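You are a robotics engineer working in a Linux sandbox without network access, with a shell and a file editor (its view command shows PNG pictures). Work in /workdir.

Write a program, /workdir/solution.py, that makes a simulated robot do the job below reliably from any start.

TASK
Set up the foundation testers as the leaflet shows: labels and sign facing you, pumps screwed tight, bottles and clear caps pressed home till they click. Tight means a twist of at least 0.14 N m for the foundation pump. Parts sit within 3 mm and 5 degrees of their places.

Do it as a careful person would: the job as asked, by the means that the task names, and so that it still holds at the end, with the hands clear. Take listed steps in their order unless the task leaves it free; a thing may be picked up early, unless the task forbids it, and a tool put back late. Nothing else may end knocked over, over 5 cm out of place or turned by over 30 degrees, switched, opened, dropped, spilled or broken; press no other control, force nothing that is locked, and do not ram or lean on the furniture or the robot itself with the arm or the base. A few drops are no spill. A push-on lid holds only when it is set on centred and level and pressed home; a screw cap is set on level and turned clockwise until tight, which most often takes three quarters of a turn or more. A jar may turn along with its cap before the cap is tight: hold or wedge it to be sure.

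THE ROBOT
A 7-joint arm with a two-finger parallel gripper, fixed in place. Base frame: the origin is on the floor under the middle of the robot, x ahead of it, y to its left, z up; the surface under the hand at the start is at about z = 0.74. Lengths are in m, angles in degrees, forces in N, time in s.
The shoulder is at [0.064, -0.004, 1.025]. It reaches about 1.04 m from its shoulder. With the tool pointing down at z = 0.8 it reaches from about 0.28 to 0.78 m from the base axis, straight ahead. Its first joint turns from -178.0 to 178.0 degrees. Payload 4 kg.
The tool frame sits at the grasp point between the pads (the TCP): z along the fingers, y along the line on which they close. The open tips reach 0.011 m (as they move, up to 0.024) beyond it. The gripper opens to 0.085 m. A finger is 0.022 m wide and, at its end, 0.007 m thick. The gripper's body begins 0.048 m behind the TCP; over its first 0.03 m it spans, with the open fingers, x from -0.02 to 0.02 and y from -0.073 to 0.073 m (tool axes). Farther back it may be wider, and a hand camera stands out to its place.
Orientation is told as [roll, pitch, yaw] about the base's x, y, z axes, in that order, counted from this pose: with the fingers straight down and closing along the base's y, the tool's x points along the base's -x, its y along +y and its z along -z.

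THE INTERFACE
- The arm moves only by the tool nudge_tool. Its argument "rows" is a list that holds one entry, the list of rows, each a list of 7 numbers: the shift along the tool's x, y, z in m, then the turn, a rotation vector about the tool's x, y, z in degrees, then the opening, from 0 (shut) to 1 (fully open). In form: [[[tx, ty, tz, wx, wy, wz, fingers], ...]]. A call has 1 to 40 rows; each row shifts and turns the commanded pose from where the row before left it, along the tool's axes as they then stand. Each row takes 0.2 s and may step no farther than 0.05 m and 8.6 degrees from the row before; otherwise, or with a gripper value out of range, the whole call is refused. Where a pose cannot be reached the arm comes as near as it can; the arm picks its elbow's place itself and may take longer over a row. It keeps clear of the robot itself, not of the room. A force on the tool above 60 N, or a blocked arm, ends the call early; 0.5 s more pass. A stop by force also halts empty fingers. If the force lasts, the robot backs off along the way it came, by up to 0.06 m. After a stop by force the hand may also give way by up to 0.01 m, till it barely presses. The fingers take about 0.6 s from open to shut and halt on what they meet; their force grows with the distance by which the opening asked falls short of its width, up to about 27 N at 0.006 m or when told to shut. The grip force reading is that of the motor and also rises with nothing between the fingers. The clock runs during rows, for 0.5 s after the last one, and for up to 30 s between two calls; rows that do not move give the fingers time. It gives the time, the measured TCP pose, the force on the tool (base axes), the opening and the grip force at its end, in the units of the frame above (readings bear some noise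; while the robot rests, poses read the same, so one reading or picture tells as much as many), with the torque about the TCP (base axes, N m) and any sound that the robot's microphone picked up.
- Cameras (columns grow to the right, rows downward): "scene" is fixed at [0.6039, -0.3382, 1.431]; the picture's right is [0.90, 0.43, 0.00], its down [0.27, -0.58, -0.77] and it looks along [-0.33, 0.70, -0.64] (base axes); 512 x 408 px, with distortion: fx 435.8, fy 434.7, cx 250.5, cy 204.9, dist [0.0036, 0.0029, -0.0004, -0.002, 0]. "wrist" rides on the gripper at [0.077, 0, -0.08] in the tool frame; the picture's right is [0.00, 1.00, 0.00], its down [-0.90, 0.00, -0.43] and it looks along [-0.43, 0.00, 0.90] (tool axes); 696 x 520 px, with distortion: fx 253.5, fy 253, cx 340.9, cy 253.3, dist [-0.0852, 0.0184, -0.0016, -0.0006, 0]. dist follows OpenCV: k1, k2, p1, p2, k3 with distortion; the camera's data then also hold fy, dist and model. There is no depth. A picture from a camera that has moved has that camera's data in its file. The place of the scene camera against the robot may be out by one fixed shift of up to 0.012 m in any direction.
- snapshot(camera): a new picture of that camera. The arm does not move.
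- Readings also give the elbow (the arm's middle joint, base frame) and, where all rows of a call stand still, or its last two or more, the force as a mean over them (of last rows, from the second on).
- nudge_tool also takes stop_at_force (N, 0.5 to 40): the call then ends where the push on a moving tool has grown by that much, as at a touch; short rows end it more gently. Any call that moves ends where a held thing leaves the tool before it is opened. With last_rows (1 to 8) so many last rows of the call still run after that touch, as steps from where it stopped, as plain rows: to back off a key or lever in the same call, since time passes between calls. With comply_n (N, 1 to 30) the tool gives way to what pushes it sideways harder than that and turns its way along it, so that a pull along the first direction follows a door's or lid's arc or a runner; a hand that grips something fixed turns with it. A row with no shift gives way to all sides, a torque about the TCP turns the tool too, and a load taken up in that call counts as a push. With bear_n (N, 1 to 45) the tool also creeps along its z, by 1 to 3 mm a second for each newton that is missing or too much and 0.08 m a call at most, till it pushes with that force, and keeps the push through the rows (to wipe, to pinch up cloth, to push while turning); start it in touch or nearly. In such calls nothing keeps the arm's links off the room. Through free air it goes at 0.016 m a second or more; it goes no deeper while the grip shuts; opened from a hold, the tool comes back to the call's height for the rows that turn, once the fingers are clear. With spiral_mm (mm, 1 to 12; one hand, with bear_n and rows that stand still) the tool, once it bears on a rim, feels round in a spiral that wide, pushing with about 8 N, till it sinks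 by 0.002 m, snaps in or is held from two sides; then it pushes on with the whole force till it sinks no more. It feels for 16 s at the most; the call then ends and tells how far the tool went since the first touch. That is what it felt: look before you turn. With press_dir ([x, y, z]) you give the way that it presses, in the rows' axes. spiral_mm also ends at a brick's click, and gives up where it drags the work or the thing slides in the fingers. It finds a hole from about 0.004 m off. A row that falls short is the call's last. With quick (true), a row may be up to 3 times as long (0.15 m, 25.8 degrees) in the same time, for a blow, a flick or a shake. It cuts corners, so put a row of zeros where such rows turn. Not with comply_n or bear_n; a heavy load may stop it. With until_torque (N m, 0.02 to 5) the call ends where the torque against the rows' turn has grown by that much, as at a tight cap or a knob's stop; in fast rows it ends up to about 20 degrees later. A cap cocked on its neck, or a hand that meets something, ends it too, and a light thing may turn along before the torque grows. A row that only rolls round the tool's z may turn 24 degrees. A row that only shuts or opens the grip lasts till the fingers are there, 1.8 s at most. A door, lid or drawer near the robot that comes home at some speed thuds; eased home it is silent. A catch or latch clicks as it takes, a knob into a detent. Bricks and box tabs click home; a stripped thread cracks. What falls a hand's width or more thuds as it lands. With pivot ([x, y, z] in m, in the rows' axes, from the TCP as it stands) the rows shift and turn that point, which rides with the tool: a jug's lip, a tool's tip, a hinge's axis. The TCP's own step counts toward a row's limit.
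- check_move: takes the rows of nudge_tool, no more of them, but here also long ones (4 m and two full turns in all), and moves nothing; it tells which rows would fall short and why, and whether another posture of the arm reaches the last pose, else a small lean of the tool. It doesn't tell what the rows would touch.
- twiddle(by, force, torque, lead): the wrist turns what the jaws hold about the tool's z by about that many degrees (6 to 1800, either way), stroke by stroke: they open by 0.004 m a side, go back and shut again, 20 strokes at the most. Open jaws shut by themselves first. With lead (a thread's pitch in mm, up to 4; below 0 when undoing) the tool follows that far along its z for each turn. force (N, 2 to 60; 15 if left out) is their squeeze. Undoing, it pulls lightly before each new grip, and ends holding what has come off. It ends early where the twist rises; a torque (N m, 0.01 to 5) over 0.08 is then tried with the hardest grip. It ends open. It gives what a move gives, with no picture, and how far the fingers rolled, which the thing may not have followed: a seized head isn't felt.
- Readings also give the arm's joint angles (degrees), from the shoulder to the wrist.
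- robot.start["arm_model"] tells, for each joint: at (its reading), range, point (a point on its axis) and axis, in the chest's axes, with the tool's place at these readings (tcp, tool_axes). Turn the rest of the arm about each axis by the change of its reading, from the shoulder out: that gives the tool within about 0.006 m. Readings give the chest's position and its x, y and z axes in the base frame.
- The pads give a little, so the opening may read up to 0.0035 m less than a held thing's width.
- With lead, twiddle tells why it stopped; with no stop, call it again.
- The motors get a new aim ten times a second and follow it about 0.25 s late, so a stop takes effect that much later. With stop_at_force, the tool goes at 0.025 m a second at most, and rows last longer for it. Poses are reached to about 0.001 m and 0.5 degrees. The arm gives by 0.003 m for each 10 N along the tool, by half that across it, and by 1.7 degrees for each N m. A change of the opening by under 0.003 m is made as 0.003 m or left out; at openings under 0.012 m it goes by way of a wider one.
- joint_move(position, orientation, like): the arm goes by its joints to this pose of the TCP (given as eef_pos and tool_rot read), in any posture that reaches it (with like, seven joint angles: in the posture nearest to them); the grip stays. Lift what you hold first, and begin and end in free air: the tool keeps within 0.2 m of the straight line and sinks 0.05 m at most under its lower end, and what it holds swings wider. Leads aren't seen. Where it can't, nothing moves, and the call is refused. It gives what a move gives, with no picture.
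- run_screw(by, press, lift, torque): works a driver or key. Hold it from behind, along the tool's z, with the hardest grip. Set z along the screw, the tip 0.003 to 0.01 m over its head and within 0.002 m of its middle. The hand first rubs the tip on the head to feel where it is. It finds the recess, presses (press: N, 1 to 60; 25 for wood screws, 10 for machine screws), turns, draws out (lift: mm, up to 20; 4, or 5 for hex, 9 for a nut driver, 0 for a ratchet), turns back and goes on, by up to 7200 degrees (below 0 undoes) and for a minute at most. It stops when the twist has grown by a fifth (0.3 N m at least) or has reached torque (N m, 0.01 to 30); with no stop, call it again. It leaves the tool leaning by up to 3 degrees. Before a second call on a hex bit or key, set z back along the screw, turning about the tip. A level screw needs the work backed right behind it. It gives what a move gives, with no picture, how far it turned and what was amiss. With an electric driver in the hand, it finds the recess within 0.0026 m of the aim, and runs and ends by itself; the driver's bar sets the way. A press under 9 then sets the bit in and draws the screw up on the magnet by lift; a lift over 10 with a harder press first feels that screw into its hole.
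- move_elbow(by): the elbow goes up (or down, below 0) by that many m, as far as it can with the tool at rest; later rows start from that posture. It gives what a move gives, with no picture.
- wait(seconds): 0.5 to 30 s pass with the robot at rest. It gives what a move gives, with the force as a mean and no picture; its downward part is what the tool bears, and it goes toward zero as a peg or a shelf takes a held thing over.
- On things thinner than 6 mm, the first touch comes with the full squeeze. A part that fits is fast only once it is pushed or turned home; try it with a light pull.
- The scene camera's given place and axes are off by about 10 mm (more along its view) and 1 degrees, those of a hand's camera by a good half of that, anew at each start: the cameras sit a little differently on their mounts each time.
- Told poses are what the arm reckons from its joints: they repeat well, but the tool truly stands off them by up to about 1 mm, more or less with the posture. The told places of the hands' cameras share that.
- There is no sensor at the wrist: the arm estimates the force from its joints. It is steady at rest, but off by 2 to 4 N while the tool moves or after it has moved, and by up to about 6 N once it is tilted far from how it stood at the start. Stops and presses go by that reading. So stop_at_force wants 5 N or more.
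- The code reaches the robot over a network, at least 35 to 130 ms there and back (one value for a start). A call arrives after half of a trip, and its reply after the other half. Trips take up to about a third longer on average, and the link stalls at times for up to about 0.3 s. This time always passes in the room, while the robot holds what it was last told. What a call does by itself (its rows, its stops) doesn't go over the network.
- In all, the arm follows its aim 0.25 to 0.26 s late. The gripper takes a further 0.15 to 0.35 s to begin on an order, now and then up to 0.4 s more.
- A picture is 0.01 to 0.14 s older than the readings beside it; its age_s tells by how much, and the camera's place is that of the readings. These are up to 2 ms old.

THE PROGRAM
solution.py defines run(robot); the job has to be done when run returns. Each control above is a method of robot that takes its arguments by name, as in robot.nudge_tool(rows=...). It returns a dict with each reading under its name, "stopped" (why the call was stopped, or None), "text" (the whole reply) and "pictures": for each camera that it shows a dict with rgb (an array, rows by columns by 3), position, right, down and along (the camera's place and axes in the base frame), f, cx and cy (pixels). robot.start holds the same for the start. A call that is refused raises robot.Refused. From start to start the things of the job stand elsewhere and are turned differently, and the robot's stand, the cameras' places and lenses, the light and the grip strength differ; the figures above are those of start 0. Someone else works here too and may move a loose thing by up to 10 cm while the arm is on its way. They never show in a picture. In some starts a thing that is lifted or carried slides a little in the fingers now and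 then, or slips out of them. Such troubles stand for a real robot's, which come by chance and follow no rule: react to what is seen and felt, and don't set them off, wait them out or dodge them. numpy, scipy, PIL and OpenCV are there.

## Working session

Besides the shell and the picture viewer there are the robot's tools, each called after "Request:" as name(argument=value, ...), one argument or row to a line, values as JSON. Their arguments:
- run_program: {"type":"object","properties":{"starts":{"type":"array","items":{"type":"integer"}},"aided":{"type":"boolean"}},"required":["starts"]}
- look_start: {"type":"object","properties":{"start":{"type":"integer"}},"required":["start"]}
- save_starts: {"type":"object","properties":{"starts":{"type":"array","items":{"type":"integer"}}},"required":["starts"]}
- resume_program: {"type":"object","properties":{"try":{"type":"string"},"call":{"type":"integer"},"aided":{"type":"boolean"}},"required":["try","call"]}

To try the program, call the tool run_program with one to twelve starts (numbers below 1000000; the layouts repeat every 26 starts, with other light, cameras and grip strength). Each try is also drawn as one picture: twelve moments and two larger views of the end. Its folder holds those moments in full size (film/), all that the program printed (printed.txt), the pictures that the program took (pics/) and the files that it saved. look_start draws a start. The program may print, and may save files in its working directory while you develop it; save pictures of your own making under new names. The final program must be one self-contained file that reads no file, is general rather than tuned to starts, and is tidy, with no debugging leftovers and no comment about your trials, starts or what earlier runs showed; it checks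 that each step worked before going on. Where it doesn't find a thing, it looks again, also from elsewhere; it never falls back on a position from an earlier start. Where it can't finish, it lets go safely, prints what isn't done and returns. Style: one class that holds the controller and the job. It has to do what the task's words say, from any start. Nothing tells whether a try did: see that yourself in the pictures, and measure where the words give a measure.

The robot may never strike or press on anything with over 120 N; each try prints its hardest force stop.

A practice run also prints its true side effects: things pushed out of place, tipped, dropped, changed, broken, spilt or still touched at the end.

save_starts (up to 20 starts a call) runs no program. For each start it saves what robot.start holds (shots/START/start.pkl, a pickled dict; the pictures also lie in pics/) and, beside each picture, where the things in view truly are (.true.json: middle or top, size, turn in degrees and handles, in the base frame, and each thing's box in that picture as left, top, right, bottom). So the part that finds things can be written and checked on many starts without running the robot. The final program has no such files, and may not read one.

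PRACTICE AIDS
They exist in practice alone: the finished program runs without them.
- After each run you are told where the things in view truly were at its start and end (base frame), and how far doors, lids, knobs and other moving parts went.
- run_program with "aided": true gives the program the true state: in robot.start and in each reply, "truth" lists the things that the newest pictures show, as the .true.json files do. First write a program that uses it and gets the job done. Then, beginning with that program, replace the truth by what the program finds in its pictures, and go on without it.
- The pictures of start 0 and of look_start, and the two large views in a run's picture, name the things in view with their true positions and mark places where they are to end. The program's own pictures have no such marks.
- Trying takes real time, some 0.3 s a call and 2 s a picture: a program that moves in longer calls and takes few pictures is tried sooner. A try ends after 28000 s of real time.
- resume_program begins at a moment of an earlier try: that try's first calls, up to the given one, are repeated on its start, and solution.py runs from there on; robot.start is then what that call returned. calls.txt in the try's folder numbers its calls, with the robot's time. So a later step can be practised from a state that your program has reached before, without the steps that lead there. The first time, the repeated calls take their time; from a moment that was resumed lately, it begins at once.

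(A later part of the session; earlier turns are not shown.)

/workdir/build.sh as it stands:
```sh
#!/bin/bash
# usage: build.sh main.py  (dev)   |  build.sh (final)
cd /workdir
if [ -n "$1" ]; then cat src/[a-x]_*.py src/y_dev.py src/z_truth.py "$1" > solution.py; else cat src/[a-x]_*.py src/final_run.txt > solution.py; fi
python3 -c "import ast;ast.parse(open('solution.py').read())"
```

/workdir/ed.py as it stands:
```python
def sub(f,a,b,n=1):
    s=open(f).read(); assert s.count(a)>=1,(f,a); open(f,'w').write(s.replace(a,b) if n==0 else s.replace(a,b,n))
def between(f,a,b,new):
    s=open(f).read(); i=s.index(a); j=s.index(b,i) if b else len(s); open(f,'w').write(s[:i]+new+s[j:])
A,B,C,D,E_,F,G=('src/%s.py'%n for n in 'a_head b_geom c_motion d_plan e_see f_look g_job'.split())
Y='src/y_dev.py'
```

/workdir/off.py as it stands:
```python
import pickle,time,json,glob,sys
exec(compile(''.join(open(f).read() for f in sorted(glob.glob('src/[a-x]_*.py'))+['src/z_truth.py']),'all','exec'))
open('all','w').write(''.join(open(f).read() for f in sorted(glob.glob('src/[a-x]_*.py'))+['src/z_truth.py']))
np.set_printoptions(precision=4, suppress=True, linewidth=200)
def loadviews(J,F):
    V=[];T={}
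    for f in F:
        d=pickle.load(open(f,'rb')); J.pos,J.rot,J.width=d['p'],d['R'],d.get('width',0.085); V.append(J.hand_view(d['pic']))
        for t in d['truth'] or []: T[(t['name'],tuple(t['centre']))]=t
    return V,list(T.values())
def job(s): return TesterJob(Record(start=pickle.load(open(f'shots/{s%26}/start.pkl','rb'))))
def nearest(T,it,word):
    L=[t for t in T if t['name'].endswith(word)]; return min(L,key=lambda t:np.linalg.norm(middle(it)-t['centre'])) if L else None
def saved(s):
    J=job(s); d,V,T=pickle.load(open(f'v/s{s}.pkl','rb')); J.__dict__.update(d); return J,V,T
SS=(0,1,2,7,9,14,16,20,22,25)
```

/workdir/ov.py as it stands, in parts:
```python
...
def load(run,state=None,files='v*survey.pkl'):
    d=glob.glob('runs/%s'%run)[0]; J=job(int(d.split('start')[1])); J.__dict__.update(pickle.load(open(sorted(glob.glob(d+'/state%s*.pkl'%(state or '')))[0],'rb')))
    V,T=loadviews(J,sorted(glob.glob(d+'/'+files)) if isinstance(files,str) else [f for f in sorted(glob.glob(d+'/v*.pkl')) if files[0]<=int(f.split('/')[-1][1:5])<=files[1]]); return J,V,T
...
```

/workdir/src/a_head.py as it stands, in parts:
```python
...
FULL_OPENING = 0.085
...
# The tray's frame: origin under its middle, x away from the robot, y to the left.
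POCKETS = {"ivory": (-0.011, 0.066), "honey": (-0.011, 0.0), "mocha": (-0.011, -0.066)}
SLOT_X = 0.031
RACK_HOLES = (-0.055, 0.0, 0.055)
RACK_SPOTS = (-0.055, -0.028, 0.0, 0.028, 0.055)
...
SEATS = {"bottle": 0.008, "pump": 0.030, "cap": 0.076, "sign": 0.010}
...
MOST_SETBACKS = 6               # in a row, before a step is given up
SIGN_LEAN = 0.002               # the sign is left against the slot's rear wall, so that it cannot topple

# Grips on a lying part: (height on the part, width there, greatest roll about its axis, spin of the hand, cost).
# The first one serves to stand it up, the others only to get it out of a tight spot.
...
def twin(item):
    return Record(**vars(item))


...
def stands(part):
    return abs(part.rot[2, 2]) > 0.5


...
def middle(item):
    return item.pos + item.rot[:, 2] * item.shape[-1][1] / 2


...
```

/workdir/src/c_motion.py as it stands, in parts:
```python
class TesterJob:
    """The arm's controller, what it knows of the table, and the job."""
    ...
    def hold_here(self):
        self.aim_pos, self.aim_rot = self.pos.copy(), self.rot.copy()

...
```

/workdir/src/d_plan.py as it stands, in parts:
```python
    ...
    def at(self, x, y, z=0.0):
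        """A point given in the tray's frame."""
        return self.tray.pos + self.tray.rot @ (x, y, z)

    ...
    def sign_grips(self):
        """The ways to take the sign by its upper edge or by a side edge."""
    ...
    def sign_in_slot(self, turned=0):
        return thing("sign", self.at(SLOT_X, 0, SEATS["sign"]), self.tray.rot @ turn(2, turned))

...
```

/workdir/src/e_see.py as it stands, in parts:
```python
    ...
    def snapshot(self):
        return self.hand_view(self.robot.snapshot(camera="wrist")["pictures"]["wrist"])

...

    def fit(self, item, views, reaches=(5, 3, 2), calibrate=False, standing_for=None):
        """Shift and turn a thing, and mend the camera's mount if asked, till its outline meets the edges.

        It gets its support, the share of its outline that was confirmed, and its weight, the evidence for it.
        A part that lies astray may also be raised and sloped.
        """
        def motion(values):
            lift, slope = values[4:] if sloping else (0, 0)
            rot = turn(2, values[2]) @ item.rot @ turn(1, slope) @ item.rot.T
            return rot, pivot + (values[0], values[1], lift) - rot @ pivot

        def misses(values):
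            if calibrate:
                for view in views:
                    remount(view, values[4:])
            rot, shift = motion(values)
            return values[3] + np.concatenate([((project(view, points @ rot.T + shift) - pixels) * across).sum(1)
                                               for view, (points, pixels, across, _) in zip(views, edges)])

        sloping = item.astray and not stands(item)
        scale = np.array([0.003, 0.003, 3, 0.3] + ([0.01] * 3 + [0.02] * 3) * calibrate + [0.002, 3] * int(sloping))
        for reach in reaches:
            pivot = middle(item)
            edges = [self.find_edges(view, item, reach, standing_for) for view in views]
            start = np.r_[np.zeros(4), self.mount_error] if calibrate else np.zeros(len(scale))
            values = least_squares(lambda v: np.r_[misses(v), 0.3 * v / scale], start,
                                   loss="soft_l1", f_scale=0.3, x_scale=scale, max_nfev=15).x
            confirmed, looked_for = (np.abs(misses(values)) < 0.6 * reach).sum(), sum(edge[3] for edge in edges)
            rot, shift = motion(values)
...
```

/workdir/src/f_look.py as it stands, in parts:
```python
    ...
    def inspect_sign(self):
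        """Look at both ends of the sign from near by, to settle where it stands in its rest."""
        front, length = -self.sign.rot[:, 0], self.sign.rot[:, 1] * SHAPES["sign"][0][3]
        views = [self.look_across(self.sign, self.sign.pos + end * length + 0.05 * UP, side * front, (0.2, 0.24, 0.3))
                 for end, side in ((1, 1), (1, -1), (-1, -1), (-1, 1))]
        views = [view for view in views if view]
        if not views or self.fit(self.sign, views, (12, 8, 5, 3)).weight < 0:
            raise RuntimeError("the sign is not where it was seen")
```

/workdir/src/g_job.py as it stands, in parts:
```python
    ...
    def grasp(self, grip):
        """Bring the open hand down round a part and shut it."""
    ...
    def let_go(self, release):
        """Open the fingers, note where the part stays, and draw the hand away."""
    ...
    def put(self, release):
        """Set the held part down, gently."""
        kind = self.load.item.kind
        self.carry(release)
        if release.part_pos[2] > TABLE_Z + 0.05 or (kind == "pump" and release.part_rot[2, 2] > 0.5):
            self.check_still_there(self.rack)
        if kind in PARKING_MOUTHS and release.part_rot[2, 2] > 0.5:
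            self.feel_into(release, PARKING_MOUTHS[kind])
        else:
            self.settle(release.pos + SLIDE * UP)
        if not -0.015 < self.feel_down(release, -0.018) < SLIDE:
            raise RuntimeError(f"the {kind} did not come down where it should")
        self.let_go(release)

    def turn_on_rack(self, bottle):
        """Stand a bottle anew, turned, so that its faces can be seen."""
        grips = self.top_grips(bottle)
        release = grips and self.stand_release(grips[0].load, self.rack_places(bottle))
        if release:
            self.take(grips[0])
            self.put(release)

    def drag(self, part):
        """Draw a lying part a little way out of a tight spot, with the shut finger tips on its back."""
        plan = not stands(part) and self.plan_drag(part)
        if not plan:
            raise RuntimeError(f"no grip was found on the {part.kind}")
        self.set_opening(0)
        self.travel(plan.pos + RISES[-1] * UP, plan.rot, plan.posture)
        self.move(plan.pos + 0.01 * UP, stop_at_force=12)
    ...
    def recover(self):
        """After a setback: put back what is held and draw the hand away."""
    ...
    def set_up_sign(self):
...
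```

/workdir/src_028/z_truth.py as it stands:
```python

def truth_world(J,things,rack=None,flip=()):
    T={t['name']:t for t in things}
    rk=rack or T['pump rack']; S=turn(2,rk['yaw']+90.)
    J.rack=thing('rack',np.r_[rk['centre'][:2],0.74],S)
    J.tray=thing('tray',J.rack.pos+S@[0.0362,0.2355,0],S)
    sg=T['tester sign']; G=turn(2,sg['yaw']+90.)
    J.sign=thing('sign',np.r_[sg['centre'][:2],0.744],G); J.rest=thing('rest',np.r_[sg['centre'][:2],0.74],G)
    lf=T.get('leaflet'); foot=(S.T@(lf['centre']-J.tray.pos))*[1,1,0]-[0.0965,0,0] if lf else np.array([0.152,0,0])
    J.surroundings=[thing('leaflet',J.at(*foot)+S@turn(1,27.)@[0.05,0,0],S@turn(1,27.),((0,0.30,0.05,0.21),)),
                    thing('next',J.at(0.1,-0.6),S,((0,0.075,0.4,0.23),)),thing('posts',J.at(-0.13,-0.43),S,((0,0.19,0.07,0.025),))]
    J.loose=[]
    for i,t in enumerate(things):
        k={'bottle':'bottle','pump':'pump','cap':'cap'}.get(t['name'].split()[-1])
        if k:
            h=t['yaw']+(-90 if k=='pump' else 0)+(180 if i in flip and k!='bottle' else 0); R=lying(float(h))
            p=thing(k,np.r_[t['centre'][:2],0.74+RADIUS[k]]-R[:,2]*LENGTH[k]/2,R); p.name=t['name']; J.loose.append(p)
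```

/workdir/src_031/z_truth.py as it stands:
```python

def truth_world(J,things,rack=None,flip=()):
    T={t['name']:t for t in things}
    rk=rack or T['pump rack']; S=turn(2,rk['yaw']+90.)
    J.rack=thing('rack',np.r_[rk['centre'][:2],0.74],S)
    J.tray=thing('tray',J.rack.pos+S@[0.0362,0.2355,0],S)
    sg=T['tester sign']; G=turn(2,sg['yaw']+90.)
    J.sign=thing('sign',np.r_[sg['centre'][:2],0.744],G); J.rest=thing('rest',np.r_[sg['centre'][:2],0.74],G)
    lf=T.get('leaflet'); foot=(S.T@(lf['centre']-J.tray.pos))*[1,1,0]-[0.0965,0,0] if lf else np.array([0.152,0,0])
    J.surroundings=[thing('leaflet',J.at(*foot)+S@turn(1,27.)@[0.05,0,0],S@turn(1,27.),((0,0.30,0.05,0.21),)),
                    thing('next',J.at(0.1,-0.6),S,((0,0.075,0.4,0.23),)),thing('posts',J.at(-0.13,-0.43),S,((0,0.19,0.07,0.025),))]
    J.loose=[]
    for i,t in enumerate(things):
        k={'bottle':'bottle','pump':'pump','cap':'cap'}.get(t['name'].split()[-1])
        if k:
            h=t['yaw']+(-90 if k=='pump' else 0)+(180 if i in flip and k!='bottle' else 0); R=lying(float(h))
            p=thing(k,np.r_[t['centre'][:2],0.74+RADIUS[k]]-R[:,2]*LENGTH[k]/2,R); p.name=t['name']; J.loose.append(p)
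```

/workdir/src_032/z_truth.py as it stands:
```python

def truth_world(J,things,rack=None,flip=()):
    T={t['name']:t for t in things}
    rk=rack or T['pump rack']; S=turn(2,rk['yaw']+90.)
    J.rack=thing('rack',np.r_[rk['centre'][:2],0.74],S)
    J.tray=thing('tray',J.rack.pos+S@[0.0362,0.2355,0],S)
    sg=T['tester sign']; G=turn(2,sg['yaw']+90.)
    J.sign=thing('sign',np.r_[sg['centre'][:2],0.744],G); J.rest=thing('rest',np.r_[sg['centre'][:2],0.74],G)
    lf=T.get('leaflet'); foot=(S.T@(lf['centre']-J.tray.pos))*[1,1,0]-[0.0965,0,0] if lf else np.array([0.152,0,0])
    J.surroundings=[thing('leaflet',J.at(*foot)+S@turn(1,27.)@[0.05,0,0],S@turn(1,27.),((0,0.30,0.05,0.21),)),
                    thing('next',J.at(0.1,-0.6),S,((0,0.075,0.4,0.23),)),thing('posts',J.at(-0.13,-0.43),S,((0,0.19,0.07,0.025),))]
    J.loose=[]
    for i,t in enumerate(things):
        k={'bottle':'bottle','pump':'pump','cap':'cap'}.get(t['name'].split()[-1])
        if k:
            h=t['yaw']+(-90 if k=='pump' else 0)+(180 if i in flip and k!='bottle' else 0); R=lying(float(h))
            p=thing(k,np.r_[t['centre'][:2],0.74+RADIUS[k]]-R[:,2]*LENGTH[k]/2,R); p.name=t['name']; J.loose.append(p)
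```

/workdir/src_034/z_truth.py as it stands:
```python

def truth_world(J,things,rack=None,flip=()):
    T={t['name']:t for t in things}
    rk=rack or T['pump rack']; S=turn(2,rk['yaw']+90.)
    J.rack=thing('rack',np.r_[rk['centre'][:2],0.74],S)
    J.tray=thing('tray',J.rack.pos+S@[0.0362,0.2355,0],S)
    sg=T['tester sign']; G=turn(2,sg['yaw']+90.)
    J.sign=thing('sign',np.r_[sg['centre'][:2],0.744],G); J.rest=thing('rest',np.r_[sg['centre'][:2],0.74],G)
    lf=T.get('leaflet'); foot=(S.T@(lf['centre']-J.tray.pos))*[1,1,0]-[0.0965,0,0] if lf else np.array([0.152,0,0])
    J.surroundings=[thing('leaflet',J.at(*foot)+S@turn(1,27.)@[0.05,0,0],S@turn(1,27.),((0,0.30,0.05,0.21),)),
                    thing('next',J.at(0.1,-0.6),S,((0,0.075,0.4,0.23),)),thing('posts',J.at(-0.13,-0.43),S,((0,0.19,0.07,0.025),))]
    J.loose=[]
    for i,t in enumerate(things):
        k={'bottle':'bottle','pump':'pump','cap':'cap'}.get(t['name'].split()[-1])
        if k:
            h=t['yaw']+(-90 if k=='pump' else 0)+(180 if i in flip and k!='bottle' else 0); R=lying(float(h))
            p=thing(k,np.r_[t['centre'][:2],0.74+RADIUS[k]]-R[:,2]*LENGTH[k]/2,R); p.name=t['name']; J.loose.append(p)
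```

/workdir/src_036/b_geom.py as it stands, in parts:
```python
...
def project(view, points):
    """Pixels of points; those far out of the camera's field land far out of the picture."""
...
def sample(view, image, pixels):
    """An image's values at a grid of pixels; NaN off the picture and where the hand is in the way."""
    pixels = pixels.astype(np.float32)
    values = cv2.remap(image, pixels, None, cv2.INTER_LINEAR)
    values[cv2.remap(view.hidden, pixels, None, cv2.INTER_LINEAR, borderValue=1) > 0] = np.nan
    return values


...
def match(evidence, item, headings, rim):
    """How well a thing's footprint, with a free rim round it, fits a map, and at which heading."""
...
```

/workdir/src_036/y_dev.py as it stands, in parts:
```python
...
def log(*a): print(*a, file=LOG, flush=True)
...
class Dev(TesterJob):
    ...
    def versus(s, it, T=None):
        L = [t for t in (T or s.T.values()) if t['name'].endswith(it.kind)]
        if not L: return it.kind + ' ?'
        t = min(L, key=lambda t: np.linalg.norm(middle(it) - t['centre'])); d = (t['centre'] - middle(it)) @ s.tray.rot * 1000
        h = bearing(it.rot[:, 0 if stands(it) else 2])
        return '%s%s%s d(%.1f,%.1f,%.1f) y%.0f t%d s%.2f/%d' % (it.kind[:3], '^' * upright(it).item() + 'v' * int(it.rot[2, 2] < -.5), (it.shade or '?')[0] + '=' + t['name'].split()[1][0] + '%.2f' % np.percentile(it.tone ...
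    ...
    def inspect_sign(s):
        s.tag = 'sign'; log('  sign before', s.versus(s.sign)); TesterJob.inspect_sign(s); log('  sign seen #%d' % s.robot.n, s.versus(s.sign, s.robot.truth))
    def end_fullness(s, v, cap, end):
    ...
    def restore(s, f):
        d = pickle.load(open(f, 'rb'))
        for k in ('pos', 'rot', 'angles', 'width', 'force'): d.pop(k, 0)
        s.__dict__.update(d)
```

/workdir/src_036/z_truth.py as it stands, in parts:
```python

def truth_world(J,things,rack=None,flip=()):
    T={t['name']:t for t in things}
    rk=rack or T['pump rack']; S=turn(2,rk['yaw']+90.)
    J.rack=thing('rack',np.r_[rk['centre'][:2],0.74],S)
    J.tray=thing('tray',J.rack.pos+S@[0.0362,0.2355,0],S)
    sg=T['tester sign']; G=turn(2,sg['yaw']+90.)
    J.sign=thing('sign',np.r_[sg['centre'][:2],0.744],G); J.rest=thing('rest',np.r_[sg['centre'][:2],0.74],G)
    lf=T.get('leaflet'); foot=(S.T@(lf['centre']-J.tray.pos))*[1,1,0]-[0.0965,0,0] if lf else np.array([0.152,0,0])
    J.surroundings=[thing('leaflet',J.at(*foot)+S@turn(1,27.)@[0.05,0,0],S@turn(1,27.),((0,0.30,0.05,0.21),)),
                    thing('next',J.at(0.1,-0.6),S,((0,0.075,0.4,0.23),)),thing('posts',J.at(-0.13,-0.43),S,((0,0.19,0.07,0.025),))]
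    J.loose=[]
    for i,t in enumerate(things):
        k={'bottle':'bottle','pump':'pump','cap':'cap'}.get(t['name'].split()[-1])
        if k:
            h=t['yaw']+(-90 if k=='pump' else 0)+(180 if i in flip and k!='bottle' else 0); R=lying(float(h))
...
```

```bash
cd /workdir; ls start0 start0/pics shots/0 shots/0/pics; python3 -c "
import json
d=json.load(open('shots/0/pics/000_scene.true.json')); print(str(d)[:1500])"; grep -h "left #" runs/03[246]*/log.txt | grep sig
```

```text
shots/0:
pics
start.pkl

shots/0/pics:
000_scene.json
000_scene.png
000_scene.true.json
000_wrist.json
000_wrist.png
000_wrist.true.json

start0:
pics

start0/pics:
000_scene.json
000_scene.png
000_wrist.json
000_wrist.png
{'time_s': 0.0, 'things': [{'name': 'tester sign', 'centre': [0.312, 0.602, 0.824], 'size': [0.16, 0.003, 0.16], 'yaw': -45.0, 'tilt': 1, 'foot_top_z': [0.744, 0.904], 'box': [292, 112, 324, 175]}, {'name': 'square ivory bottle', 'centre': [0.203, 0.49, 0.758], 'size': [0.036, 0.036, 0.081], 'yaw': -69.0, 'tilt': 90, 'foot_top_z': [0.74, 0.776], 'box': [242, 158, 258, 184]}, {'name': 'foundation pump', 'centre': [0.501, 0.054, 0.753], 'size': [0.026, 0.026, 0.09], 'yaw': -84.0, 'tilt': 90, 'foot_top_z': [0.737, 0.768], 'box': [270, 344, 323, 365]}, {'name': 'clear pump cap', 'centre': [0.331, 0.258, 0.756], 'size': [0.032, 0.032, 0.041], 'yaw': 110.0, 'tilt': 90, 'foot_top_z': [0.74, 0.772], 'box': [249, 234, 265, 258]}, {'name': 'square honey bottle', 'centre': [0.232, 0.346, 0.758], 'size': [0.036, 0.036, 0.081], 'yaw': 57.0, 'tilt': 90, 'foot_top_z': [0.74, 0.776], 'box': [216, 195, 250, 224]}, {'name': 'foundation pump', 'centre': [0.367, 0.296, 0.753], 'size': [0.026, 0.026, 0.09], 'yaw': 13.0, 'tilt': 90, 'foot_top_z': [0.737, 0.768], 'box': [271, 227, 284, 258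]}, {'name': 'clear pump cap', 'centre': [0.108, 0.41, 0.756], 'size': [0.032, 0.032, 0.041], 'yaw': -159.0, 'tilt': 90, 'foot_top_z': [0.74, 0.772], 'box': [193, 174, 212, 188]}, {'name': 'square mocha bottle', 'centre': [0.376, 0.172, 0.758], 'size': [0.036, 0.036, 0.081], 'yaw': -132.0, 'tilt': 90, 'foot_top_z': [0.74, 0.776], 'box': [239, 263, 282, 296]}, {'name': 'foundation pump', 'centre': [0.605, 0.109, 0.
    left #661 sig^ d(0.3,-0.3,0.0) y90 t1 s0.91/132
    left #177 sig^ d(-3.9,-0.2,0.0) y90 t3 s0.90/70
    left #278 sig^ d(-1.5,-4.2,0.0) y90 t1 s0.89/101
    left #887 sig^ d(1.7,-0.2,0.0) y90 t1 s0.92/89
    left #563 sig^ d(0.6,0.2,0.0) y90 t1 s0.98/102
    left #918 sig^ d(-2.4,0.1,0.0) y90 t3 s0.88/66
    left #621 sig^ d(1.0,-0.4,0.0) y90 t1 s0.95/97
    left #731 sig^ d(0.9,1.0,0.0) y90 t1 s0.94/115
    left #584 sig^ d(0.4,0.7,0.0) y90 t1 s0.98/112
    left #652 sig^ d(1.0,-0.2,0.0) y90 t1 s0.92/90
    left #749 sig^ d(1.7,-1.0,0.0) y90 t1 s1.00/77
    left #876 sig^ d(1.0,0.0,0.0) y90 t1 s1.00/66
    left #760 sig^ d(2.1,1.2,0.0) y90 t1 s0.92/99
    left #609 sig^ d(1.5,1.5,0.0) y90 t1 s0.94/89
    left #1140 sig^ d(1.4,0.5,0.0) y90 t1 s0.99/84
    left #914 sig^ d(1.8,-0.7,0.0) y90 t1 s0.99/82
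    left #910 sig^ d(2.5,-0.8,0.0) y90 t2 s0.94/84
    left #837 sig^ d(0.8,-0.7,0.0) y90 t1 s0.96/70
    left #388 sig^ d(1.1,0.0,0.0) y90 t1 s1.00/94
    left #1237 sig^ d(0.9,0.6,0.0) y90 t1 s0.86/90
    left #647 sig^ d(0.6,0.8,0.0) y90 t1 s0.85/99
    left #941 sig^ d(-0.3,0.4,0.0) y90 t1 s0.79/86
    left #804 sig^ d(1.3,0.8,0.0) y90 t1 s0.88/93
    left #822 sig^ d(1.0,-0.4,0.0) y90 t1 s0.99/104
```

View /workdir/runs/040_start1025/film.png

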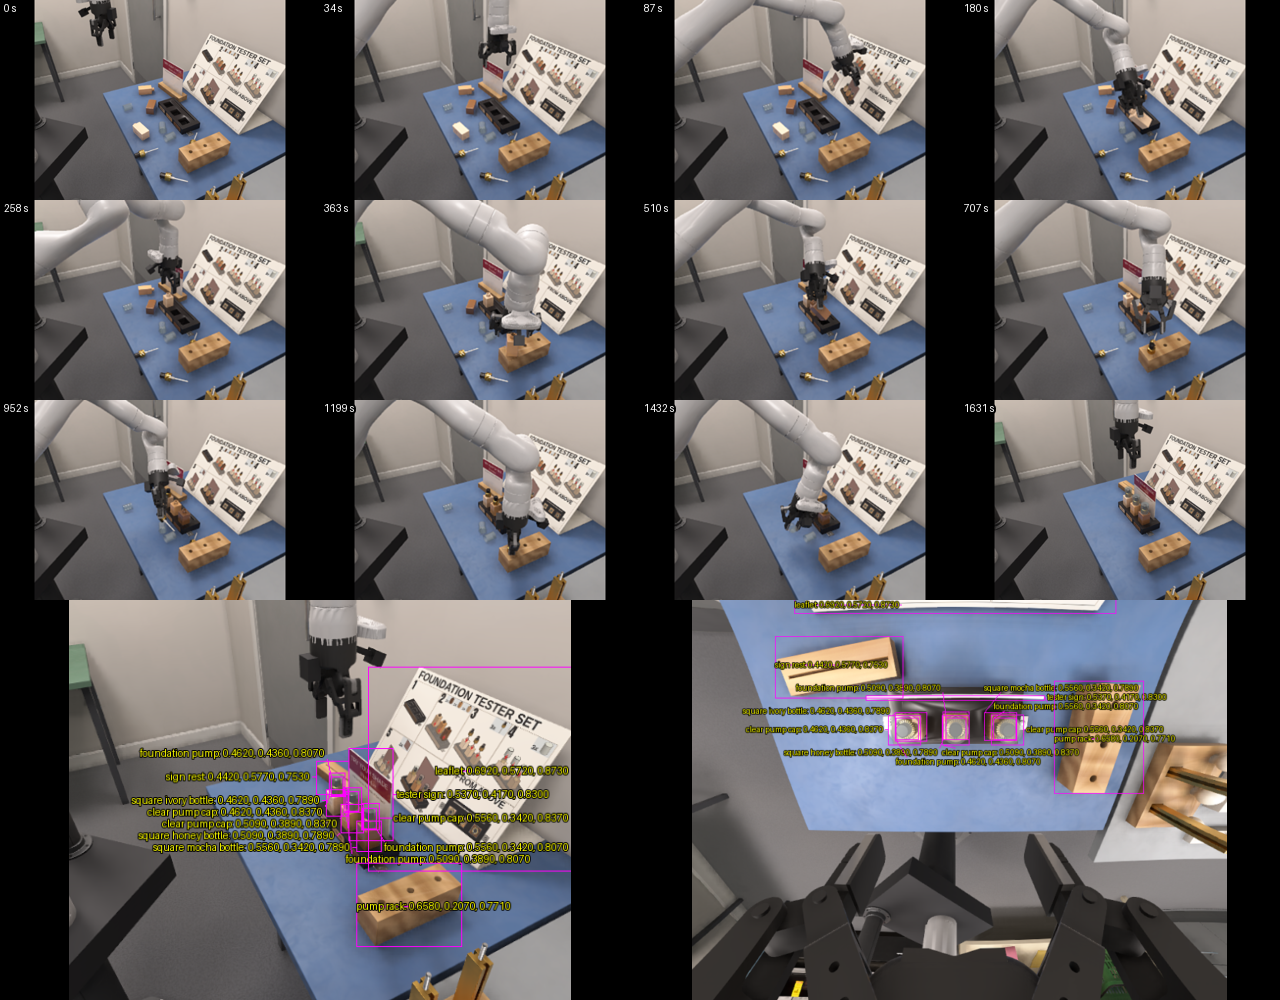

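View /workdir/start0/pics/000_scene.png

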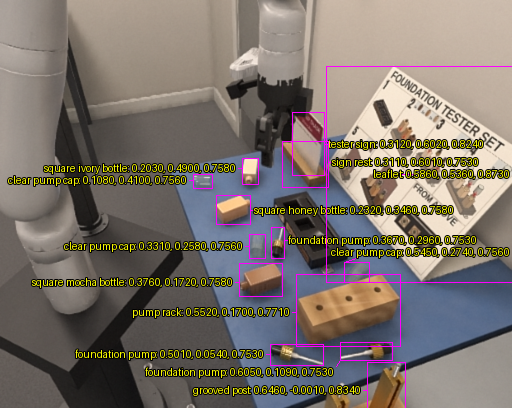

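```bash
cd /workdir && cat > t31.py <<'EOF'
exec(open('off.py').read())
ims=[]
for run in sys.argv[1:]:
    s=int(run.split('start')[1])
    J=job(s); st=sorted(glob.glob(f'runs/{run}/state*.pkl'))[0]
    d=pickle.load(open(st,'rb')); J.__dict__.update(d)
    F=[f for f in sorted(glob.glob(f'runs/{run}/v*_survey.pkl')) if int(f.split('/v')[1][:4])<=int(st[-8:-4])]
    V,T=loadviews(J,F)
    for v in V:
        c=(v.pos-J.tray.pos)@J.tray.rot
        if c[2]>0.25 or np.abs(c[:2]).max()>0.05: continue
        x,y=np.meshgrid(np.arange(-0.05,0.05,0.0001),np.arange(-0.012,0.012,0.0002),indexing='ij')
        P=np.stack([x,y,0*x+0.030],-1)@J.tray.rot.T+J.tray.pos
        im=np.nan_to_num(sample(v,v.rgb,project(v,P))); pr=np.log(im.mean((1,2))+10); g=gaussian_filter1d(pr,3,order=1); X=x[:,0]*1000
        def e(a,b,sg): m=(X>a)&(X<b); return X[m][(sg*g[m]).argmax()]
        print(run,np.round(c,3),'pocket %.1f %.1f slot %.1f %.1f'%(e(-34,-27,-1),e(5,12,1),e(25,31.5,-1),e(30.5,37,1)))
        ims.append(np.uint8(np.clip(im[::-1,:,::-1]*1.6,0,255)))
cv2.imwrite('v/a.png',np.hstack(ims))
EOF
python3 t31.py 036_start131 036_start130 036_start133 036_start134 036_start135
```

```text
036_start131 [ 0.001 -0.021  0.189] pocket -31.5 8.1 slot 29.2 33.3
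036_start131 [ 0.011 -0.     0.179] pocket -27.5 8.0 slot 30.2 33.4
036_start131 [-0.    0.02  0.19] pocket -29.6 7.6 slot 29.2 32.9
036_start130 [ 0.001 -0.019  0.189] pocket -31.6 8.2 slot 29.1 33.7
036_start130 [ 0.01  -0.001  0.179] pocket -28.0 8.1 slot 29.0 33.7
036_start130 [0.001 0.02  0.189] pocket -28.9 7.9 slot 29.0 33.5
036_start133 [ 0.001 -0.02   0.19 ] pocket -31.6 8.1 slot 29.0 33.6
036_start133 [0.01 0.   0.18] pocket -28.1 8.1 slot 30.1 31.6
036_start133 [0.001 0.02  0.189] pocket -30.3 8.0 slot 29.0 33.5
036_start134 [ 0.001 -0.02   0.19 ] pocket -31.5 8.0 slot 29.2 33.5
036_start134 [ 0.01  -0.001  0.18 ] pocket -27.8 8.2 slot 30.1 33.5
036_start134 [0.    0.019 0.19 ] pocket -28.7 7.8 slot 29.2 33.3
036_start135 [ 0.    -0.019  0.188] pocket -31.9 7.9 slot 29.0 33.6
036_start135 [ 0.011 -0.001  0.179] pocket -27.9 8.2 slot 28.9 33.6
036_start135 [0.002 0.02  0.188] pocket -29.0 7.8 slot 29.0 33.3
```

View /workdir/v/a.png

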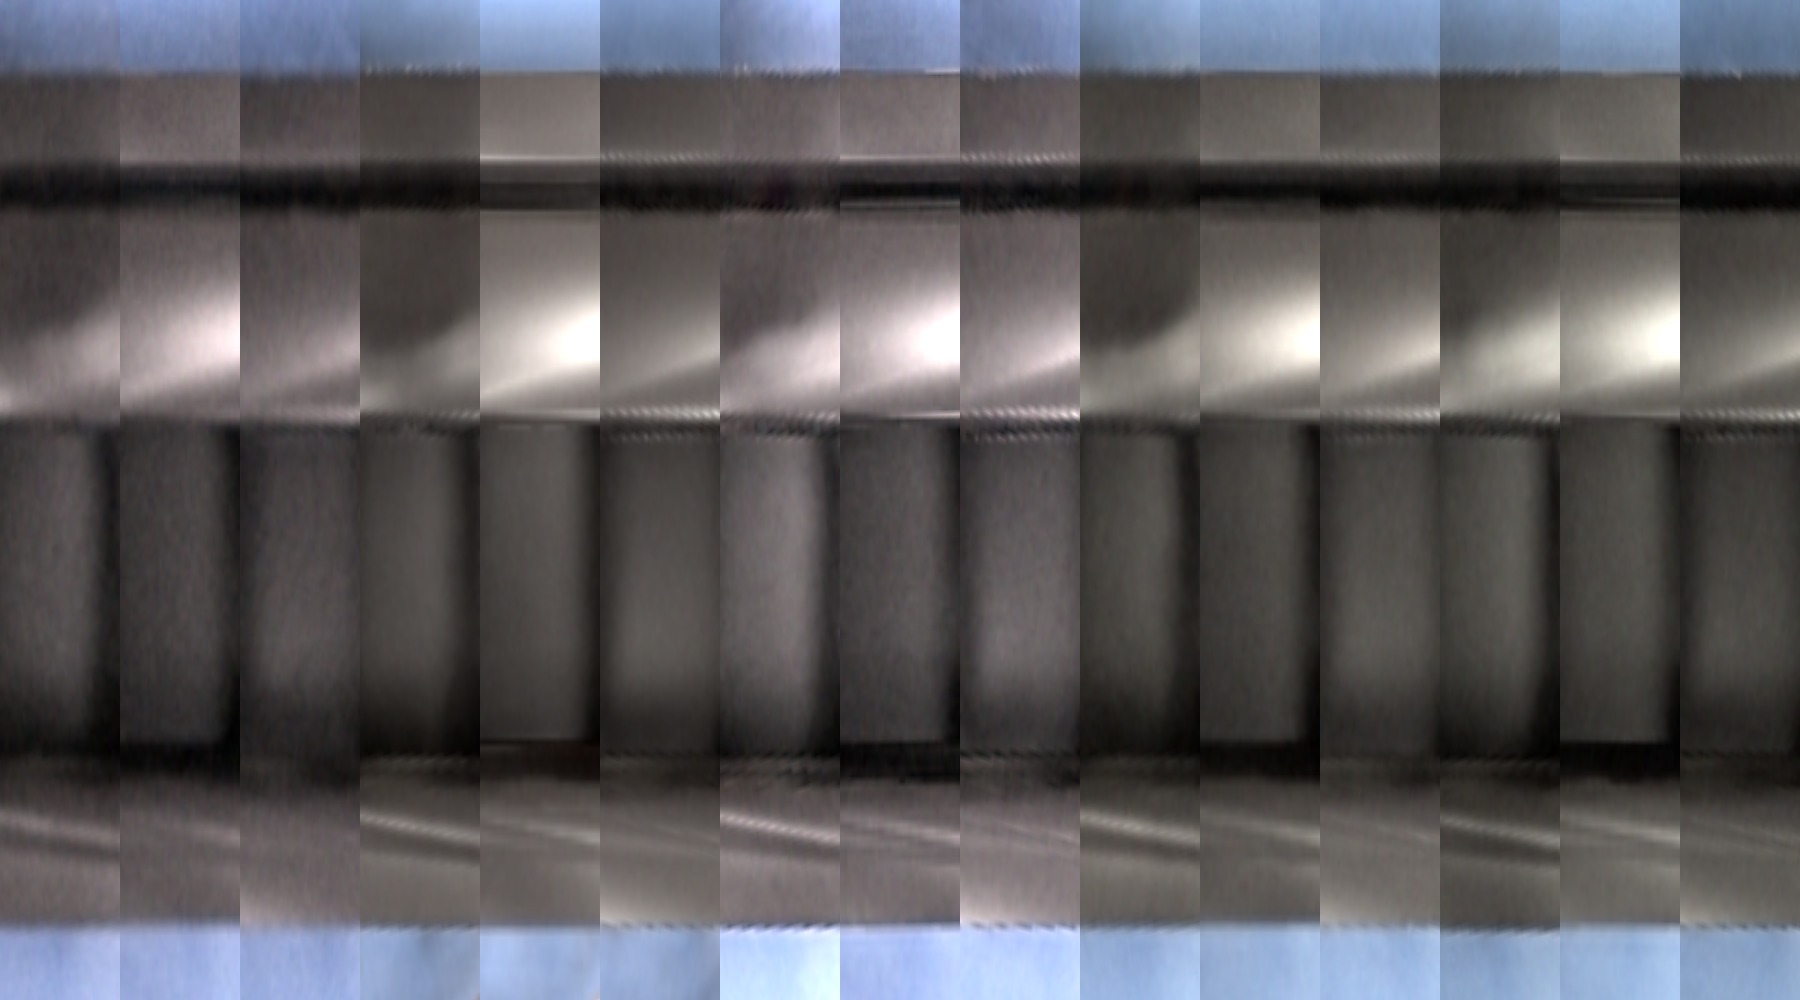

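```bash
cd /workdir; python3 - <<'EOF'
import re,glob,numpy as np
B=[];S=[]
for f in sorted(glob.glob('runs/03[246]*/log.txt')):
    L=open(f).read().split('\n'); b=[];s=[]
    for i,l in enumerate(L):
        m=re.match(r'\s+left #\d+ (\w+)\^\S* d\(([-\d.]+),([-\d.]+),([-\d.]+)\)',l)
        if m and i+1<len(L) and L[i+1].startswith('==') and m[1] in('bot','cap','pum'): b.append([float(m[2]),float(m[3])])
        if m and m[1]=='sig': s=[float(m[2]),float(m[3])]
    if b and s: print(f[5:-8],len(b),np.round(np.median(b,0),1),s, np.round(np.array(s)-np.median(b,0),1)); B.append(np.median(b,0))
print(np.mean(B,0))
EOF
grep -B14 "left #918 sig" runs/03[246]*/log.txt | cut -c1-210 | sed 's/^runs.//; s/.log.txt//'
```

```text
032_start100 9 [-1.6 -0.1] [0.3, -0.3] [ 1.9 -0.2]
032_start102 9 [-0.1 -0.1] [1.7, -0.2] [ 1.8 -0.1]
032_start103 9 [-0.5 -0.8] [0.6, 0.2] [1.1 1. ]
032_start78 8 [ 1.3 -0.1] [-2.4, 0.1] [-3.7  0.2]
032_start81 9 [-0.1 -0.6] [1.0, -0.4] [1.1 0.2]
032_start87 6 [-0.3  0.8] [0.9, 1.0] [1.2 0.1]
032_start92 9 [-0.8  0.7] [0.4, 0.7] [1.2 0. ]
032_start99 9 [-0.1 -0.2] [1.0, -0.2] [1.1 0. ]
034_start106 3 [-0.2 -1.4] [1.7, -1.0] [1.9 0.4]
034_start108 7 [-0.2  0. ] [1.0, 0.0] [1.2 0. ]
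034_start109 6 [1.  1.2] [2.1, 1.2] [1.1 0.1]
034_start110 3 [-0.5  1.1] [1.5, 1.5] [2.  0.4]
034_start111 7 [-0.4  0.8] [1.4, 0.5] [ 1.8 -0.3]
034_start112 9 [ 0.6 -0.7] [1.8, -0.7] [1.2 0. ]
034_start114 6 [-0.1 -0.2] [2.5, -0.8] [ 2.6 -0.6]
036_start130 9 [-0.3 -0.2] [0.8, -0.7] [ 1.1 -0.5]
036_start133 6 [-1.   0.8] [0.9, 0.6] [ 1.9 -0.3]
036_start134 9 [-0.5  0.7] [0.6, 0.8] [1.1 0.1]
036_start135 9 [-1.4  0.6] [-0.3, 0.4] [ 1.1 -0.2]
036_start136 9 [0.2 1. ] [1.3, 0.8] [ 1.1 -0.2]
036_start137 9 [-0.7 -0.1] [1.0, -0.4] [ 1.7 -0.3]
[-0.27142857  0.15238095]
032_start78-survey #890 t=2301 (85s) gain 0.96 tray sup 0.97 yaw 45.05 [0.4099 0.3607 0.74  ] [-2.5 -1.4 -1.8  0.3  0.2 -0.2]
032_start78-      rac^ d(1.6,-0.5,0.0) y90 t0 s1.00/273 [-0.036 -0.235]
032_start78-      res^ d(1.2,-0.4,0.0) y90 t0 s1.00/164 [0.099 0.24 ]
032_start78-      sig^ d(2.6,-0.4,0.0) y90 t1 s0.00/0 [0.099 0.24 ]
032_start78-      cap d(-0.3,31.8,63.1) y126 t0 s0.71/27 [-0.01   0.034]
032_start78-== sign #890 t=2301
032_start78-  sign before sig^ d(2.6,-0.4,0.0) y90 t1 s0.00/0
032_start78-  sign seen #902 sig^ d(-0.4,-0.3,0.0) y90 t1 s0.88/66
032_start78-  take #902 t=2329 sign cost 0.1 lean 0.0 open 0.043 [67. 54.  0. 40.  0. 86. 68.]
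032_start78-      still rest s1.00/58 shift 0.3
032_start78-  carry cost 0.1 w 0.0029 [46. 35.  0. 76.  0. 69. 89.]
032_start78-    held #911 sig^ d(-0.1,-0.4,-0.3) y90 t0 s0.00/0
032_start78-      #915 nudge_tool {'stop_at_force': 6} z=0.9015 F=[-2.2, 0.4, 0.3] w=0.0029 ["stopped in row 5: the force on the tool changed by as much as was asked; the commanded pose now lies on
032_start78-  let go at [ 1.4 -0.1  0. ]
032_start78:    left #918 sig^ d(-2.4,0.1,0.0) y90 t3 s0.88/66
```

```bash
cd /workdir && ls runs/036_start130/state* | tail -2; tail -12 runs/036_start130/log.txt | cut -c1-150; grep -n "== sign" runs/036_start13[4-7]/log.txt; cat > x18.py <<'EOF'
def run(robot):
    global SIGN_LEAN
    J=Dev(robot); J.SAVE=False; J.restore(sorted(glob.glob('/workdir/runs/036_start130/state*.pkl'))[-1]); J.hold_here(); J.opening=FULL_OPENING; J.calibrated = True; J.wariness=0
    goal=J.sign_in_slot()
    def truth():
        J.snapshot(); T={t['name']:t for t in J.robot.truth}; s=T['tester sign']; h=T.get('square honey bottle') or J.T[[k for k in J.T if k[0]=='square honey bottle'][0]]
        return np.round((np.array(s['centre'])-h['centre'])@J.tray.rot*1000-(43,0,0),1)[:2], s['tilt']
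    for lean in (2,0,-2,4,-1,1,3,-3,2,0):
        SIGN_LEAN=lean/1000
        try: J.set_up_sign()
        except RuntimeError as e: log('FAIL',e); J.recover(); continue
        a=truth(); v=twin(J.sign); J.inspect_sign(); log('RESULT lean',lean,'truth',a,'fit',np.round((J.sign.pos-goal.pos)@J.tray.rot*1000,1),J.sign.support,J.sign.weight)
import glob
EOF
./build.sh x18.py
```

```text
runs/036_start130/state0767.pkl
runs/036_start130/state0807.pkl
      res^ d(-0.3,-0.3,0.0) y90 t0 s1.00/167 [0.101 0.24 ]
      sig^ d(1.8,-2.5,0.0) y90 t2 s0.00/0 [0.101 0.24 ]
== sign #807 t=1911
  sign before sig^ d(1.8,-2.5,0.0) y90 t2 s0.00/0
  sign seen #818 sig^ d(-2.2,-0.5,0.0) y89 t2 s0.96/70
  take #818 t=1936 sign cost 0.6 lean 0.0 open 0.043 [  67.   55.    0.   38.   -0.   87. -113.]
      still rest s1.00/55 shift 0.6
  carry cost 0.2 w 0.0027 [ 46.  35.   0.  76.  -0.  69. -91.]
    held #827 sig^ d(0.3,-0.2,-0.3) y90 t0 s0.00/0
      #834 nudge_tool {'stop_at_force': 6} z=0.9020 F=[-0.1, -0.5, 1.0] w=0.0027 ["stopped in row 5: the force on the tool changed by as much as was a
  let go at [ 1.4 -0.3  0. ]
    left #837 sig^ d(0.8,-0.7,0.0) y90 t1 s0.96/70
runs/036_start134/log.txt:256:== sign #582 t=1502
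runs/036_start134/log.txt:267:== sign #621 t=1574
runs/036_start135/log.txt:342:== sign #875 t=2201
runs/036_start135/log.txt:353:== sign #915 t=2274
runs/036_start136/log.txt:310:== sign #736 t=1866
runs/036_start136/log.txt:321:== sign #778 t=1935
runs/036_start137/log.txt:309:== sign #753 t=1754
runs/036_start137/log.txt:320:== sign #796 t=1836
```

```bash
cd /workdir && sed -i 's/036_start130/036_start134/' x18.py && ls runs/036_start134/state* | tail -1 && ./build.sh x18.py
```

```text
runs/036_start134/state0621.pkl
```

Request:
resume_program(
  try="036_start134",
  call=621,
  aided=true,
)

```text
start 134: the program ran to its end; ended at 2306 s after 403 calls; force stops 0; side effects: none; picture: runs/041_start134/film.png
truly, at the start (base frame, m): tester sign middle [0.345, 0.554, 0.824], turned -47.0 degrees; square ivory bottle middle [0.24, 0.366, 0.758], turned 61.0 degrees; foundation pump middle [0.585, 0.287, 0.753], turned 22.0 degrees; clear pump cap middle [0.342, 0.288, 0.756], turned 83.0 degrees; square honey bottle middle [0.208, 0.493, 0.758], turned 126.0 degrees; foundation pump middle [0.452, 0.16, 0.753], turned -103.0 degrees; clear pump cap middle [0.44, 0.236, 0.756], turned 30.0 degrees; square mocha bottle middle [0.415, 0.089, 0.758], turned -75.0 degrees; foundation pump middle [0.52, 0.135, 0.753], turned -64.0 degrees; clear pump cap middle [0.338, 0.192, 0.756], turned -143.0 degrees; pump rack middle [0.587, 0.134, 0.771], turned -45.0 degrees; grooved post middle [0.624, -0.093, 0.834], turned -45.0 degrees; grooved post middle [0.681, -0.036, 0.834], turned -45.0 degrees; globe bulb middle [0.653, -0.158, 0.782], turned -45.0 degrees; globe bulb middle [0.699, -0.111, 0.782], turned -45.0 degrees; bulb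 and post rack middle [0.678, -0.09, 0.755], turned -45.0 degrees
truly, at the end (base frame, m): tester sign middle [0.466, 0.346, 0.83], turned -45.0 degrees; square ivory bottle middle [0.392, 0.365, 0.789], turned -45.0 degrees; foundation pump middle [0.392, 0.365, 0.807], turned -62.0 degrees; clear pump cap middle [0.392, 0.365, 0.837], turned -105.0 degrees; square honey bottle middle [0.438, 0.318, 0.789], turned -45.0 degrees; foundation pump middle [0.438, 0.318, 0.807], turned -59.0 degrees; clear pump cap middle [0.485, 0.272, 0.837], turned 105.0 degrees; square mocha bottle middle [0.485, 0.272, 0.789], turned -45.0 degrees; foundation pump middle [0.485, 0.272, 0.807], turned -90.0 degrees; clear pump cap middle [0.438, 0.318, 0.837], turned 104.0 degrees; pump rack middle [0.588, 0.135, 0.771], turned -45.0 degrees; grooved post middle [0.681, -0.036, 0.834], turned -45.0 degrees; grooved post middle [0.624, -0.093, 0.834], turned -45.0 degrees; leaflet middle [0.621, 0.501, 0.873], turned -45.0 degrees; bulb and post rack middle [0.678, -0.09, 0.755], turned -45.0 degrees; globe bulb middle [0.746, -0.064, 0.782], turned -45.0 degrees
truly, parts that move: light switch rocker turns from -7 (shut) to 7 (open) degrees: 7 at the start, 7 to 7 on the way, 7 at the end
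```

```bash
cd /workdir && grep -E "RESULT|FAIL|let go|held|sign seen" runs/041_start134/log.txt | cut -c1-150
```

```text
  sign seen #11 sig^ d(-2.9,0.8,0.0) y90 t2 s0.82/94
    held #19 sig^ d(-0.2,0.6,-0.7) y90 t0 s0.00/0
  let go at [1.7 0.1 0. ]
  sign seen #39 sig^ d(-1.5,1.0,0.0) y91 t1 s1.00/85
RESULT lean 2 truth (array([0.8, 0. ]), 1) fit [ 2.1 -0.3  0. ] 1.0 85.26
  sign seen #51 sig^ d(-1.1,0.9,0.0) y90 t1 s0.98/103
    held #60 sig^ d(-0.0,-0.0,0.3) y90 t0 s0.00/0
  let go at [ 0.5  0.  -0.1]
  sign seen #79 sig^ d(2.6,1.3,0.0) y90 t2 s0.91/94
RESULT lean 0 truth (array([-3.4,  0. ]), 2) fit [-6.2 -0.6  0. ] 0.9119170984455959 94.94
  sign seen #89 sig^ d(2.7,1.3,0.0) y90 t2 s0.89/42
    held #97 sig^ d(-0.4,0.3,0.5) y90 t0 s0.00/0
  let go at [-1.   0.3 -0.3]
  sign seen #117 sig^ d(-0.9,0.6,0.0) y90 t2 s0.86/47
RESULT lean -2 truth (array([2.3, 0. ]), 2) fit [2.9 0.1 0. ] 0.8611111111111112 47.64
  sign seen #127 sig^ d(-2.9,0.5,0.0) y90 t2 s0.90/104
    held #135 sig^ d(-0.1,1.5,-0.3) y90 t0 s0.00/0
  let go at [2.3 0.2 0. ]
  sign seen #159 sig^ d(-3.4,1.2,0.0) y90 t2 s1.00/67
RESULT lean 4 truth (array([1.5, 0.7]), 2) fit [4.7 0.3 0. ] 1.0 67.86
  sign seen #171 sig^ d(-3.3,1.3,0.0) y90 t2 s0.92/95
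    held #180 sig^ d(-0.2,0.4,-0.3) y90 t0 s0.00/0
  let go at [-0.6  0.3  0.1]
  sign seen #205 sig^ d(-0.5,0.4,0.0) y90 t0 s1.00/74
RESULT lean -1 truth (array([-0.6,  0. ]), 0) fit [-0.3  0.4  0. ] 1.0 74.82
  sign seen #216 sig^ d(-0.7,0.7,0.0) y90 t0 s1.00/133
    held #224 sig^ d(0.4,1.3,-0.4) y90 t0 s0.00/0
  let go at [ 0.9  0.3 -0.2]
  sign seen #243 sig^ d(-0.9,0.3,0.0) y90 t0 s1.00/117
RESULT lean 1 truth (array([-0.6,  0. ]), 0) fit [0.1 0.4 0. ] 1.0 117.74000000000001
  sign seen #254 sig^ d(-0.7,0.4,0.0) y90 t0 s1.00/60
    held #263 sig^ d(-0.6,0.8,0.2) y90 t0 s0.00/0
  let go at [ 2.2  0.  -0.3]
  sign seen #283 sig^ d(-2.9,-0.1,0.0) y90 t2 s0.87/96
RESULT lean 3 truth (array([ 1.5, -0.7]), 2) fit [4.2 0.1 0. ] 0.8663594470046083 96.86
  sign seen #296 sig^ d(-2.7,0.2,0.0) y90 t2 s0.89/97
    held #304 sig^ d(-0.4,0.8,0.2) y90 t0 s0.00/0
  let go at [-2.3 -0.1 -0.1]
  sign seen #323 sig^ d(0.1,0.9,0.0) y90 t1 s0.93/42
RESULT lean -3 truth (array([-2.,  0.]), 1) fit [-2.3 -0.1  0. ] 0.9285714285714286 42.72
  sign seen #335 sig^ d(0.4,0.8,0.0) y90 t1 s0.99/99
    held #344 sig^ d(-0.3,0.6,0.1) y90 t0 s0.00/0
  let go at [ 1.7  0.4 -0.2]
  sign seen #363 sig^ d(-2.2,0.7,0.0) y90 t1 s0.92/87
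RESULT lean 2 truth (array([0.8, 0. ]), 1) fit [2.8 0.  0. ] 0.9248554913294798 87.34
  sign seen #375 sig^ d(-2.1,0.6,0.0) y90 t1 s0.94/92
    held #383 sig^ d(-0.2,0.5,-0.0) y90 t0 s0.00/0
  let go at [-0.2  0.1  0. ]
  sign seen #403 sig^ d(2.9,0.7,0.0) y90 t3 s1.00/63
RESULT lean 0 truth (array([-3.4,  0. ]), 3) fit [-6.6  0.1  0. ] 1.0 63.22
```

```bash
cd /workdir && python3 - <<'EOF'
from ed import *
sub(A,'SLOT_X = 0.031\n','SLOT_X = 0.0313\n')
sub(A,'POCKETS = {"ivory": (-0.011, 0.066), "honey": (-0.011, 0.0), "mocha": (-0.011, -0.066)}','POCKETS = {"ivory": (-0.0113, 0.066), "honey": (-0.0113, 0.0), "mocha": (-0.0113, -0.066)}')
sub(A,'so that it cannot topple\n','so that it cannot topple\nSIGN_PLAY = 0.002               # how far its middle may then stand from that of the slot\n')
sub(E_,'''calibrate=False, standing_for=None):''','''calibrate=False, standing_for=None, sloping=False):''')
sub(E_,'''        A part that lies astray may also be raised and sloped.
''','''        If asked, or if it lies astray, it may also be raised and sloped.
''')
sub(E_,'''        sloping = item.astray and not stands(item)
''','''        sloping = sloping or (item.astray and not stands(item))
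''')
sub(F,'''        """Look at both ends of the sign from near by, to settle where it stands in its rest."""''','''        """Look at both ends of the sign from near by, to settle where it stands; gives the views."""''')
sub(F,'''            raise RuntimeError("the sign is not where it was seen")
''','''            raise RuntimeError("the sign is not where it was seen")
        return views

    def sign_offset(self):
        """How far the sign's middle is seen behind that of the slot, leaning as it may."""
        views = self.inspect_sign()
        seen = self.fit(twin(self.sign), views, (6, 4, 3, 2), standing_for=self.sign, sloping=True)
        return (middle(seen) - self.at(SLOT_X, 0)) @ self.tray.rot[:, 0]
''')
sub(G,'''        self.let_go(release)
        self.home["sign"].append("slot")
''','''        self.let_go(release)
        self.straighten_sign()
        self.home["sign"].append("slot")

    def straighten_sign(self):
        """While the sign leans too far in its slot, set it upright between the fingers."""
        lean = SIGN_LEAN
        for _ in range(5):
            offset = self.sign_offset()
            if abs(offset) < SIGN_PLAY:
                return
            lean -= 0.25 * offset
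            self.sign.pos, self.sign.rot = self.at(SLOT_X + lean, 0, SEATS["sign"]), self.tray.rot
            self.grasp(self.sign_grips()[0])
            self.let_go(self.load.origin)
        raise RuntimeError("the sign leans in its slot")
''')
sub(Y,"TesterJob.inspect_sign(s); log('  sign seen #%d' % s.robot.n, s.versus(s.sign, s.robot.truth))","v = TesterJob.inspect_sign(s); log('  sign seen #%d' % s.robot.n, s.versus(s.sign, s.robot.truth)); return v\n    def sign_offset(s):\n        o = TesterJob.sign_offset(s); T = {t['name']: t for t in s.T.values()}; log('  OFFSET %.1f upright fit %.1f truth' % (1000 * o, 1000 * (s.sign.pos - s.at(SLOT_X, 0)) @ s.tray.rot[:, 0]), np.round((np.array(T['tester sign']['centre']) - T['square honey bottle']['centre']) @ s.tray.rot * 1000 - (42.6, 0, 0), 1)[:2], T['tester sign']['tilt']); return o")
EOF
cat > x18.py <<'EOF'
def run(robot):
    J=Dev(robot); J.restore(sorted(glob.glob('/workdir/runs/036_start134/state*.pkl'))[-1]); J.hold_here(); J.opening=FULL_OPENING; J.calibrated = True; J.wariness=0
    J.set_up_sign()
    for lean in (-7,7,-5,0,5,-8,-1,1):
        log('FORCE',lean)
        J.sign.pos, J.sign.rot = J.at(SLOT_X + lean/1000, 0, SEATS["sign"]), J.tray.rot
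        J.grasp(J.sign_grips()[0]); J.let_go(J.load.origin); J.sign.pos=J.at(SLOT_X, 0, SEATS["sign"])
        try: J.straighten_sign()
        except RuntimeError as e: log('FAIL',e); J.recover(); continue
import glob
EOF
./build.sh x18.py
```

```text
(no output)
```

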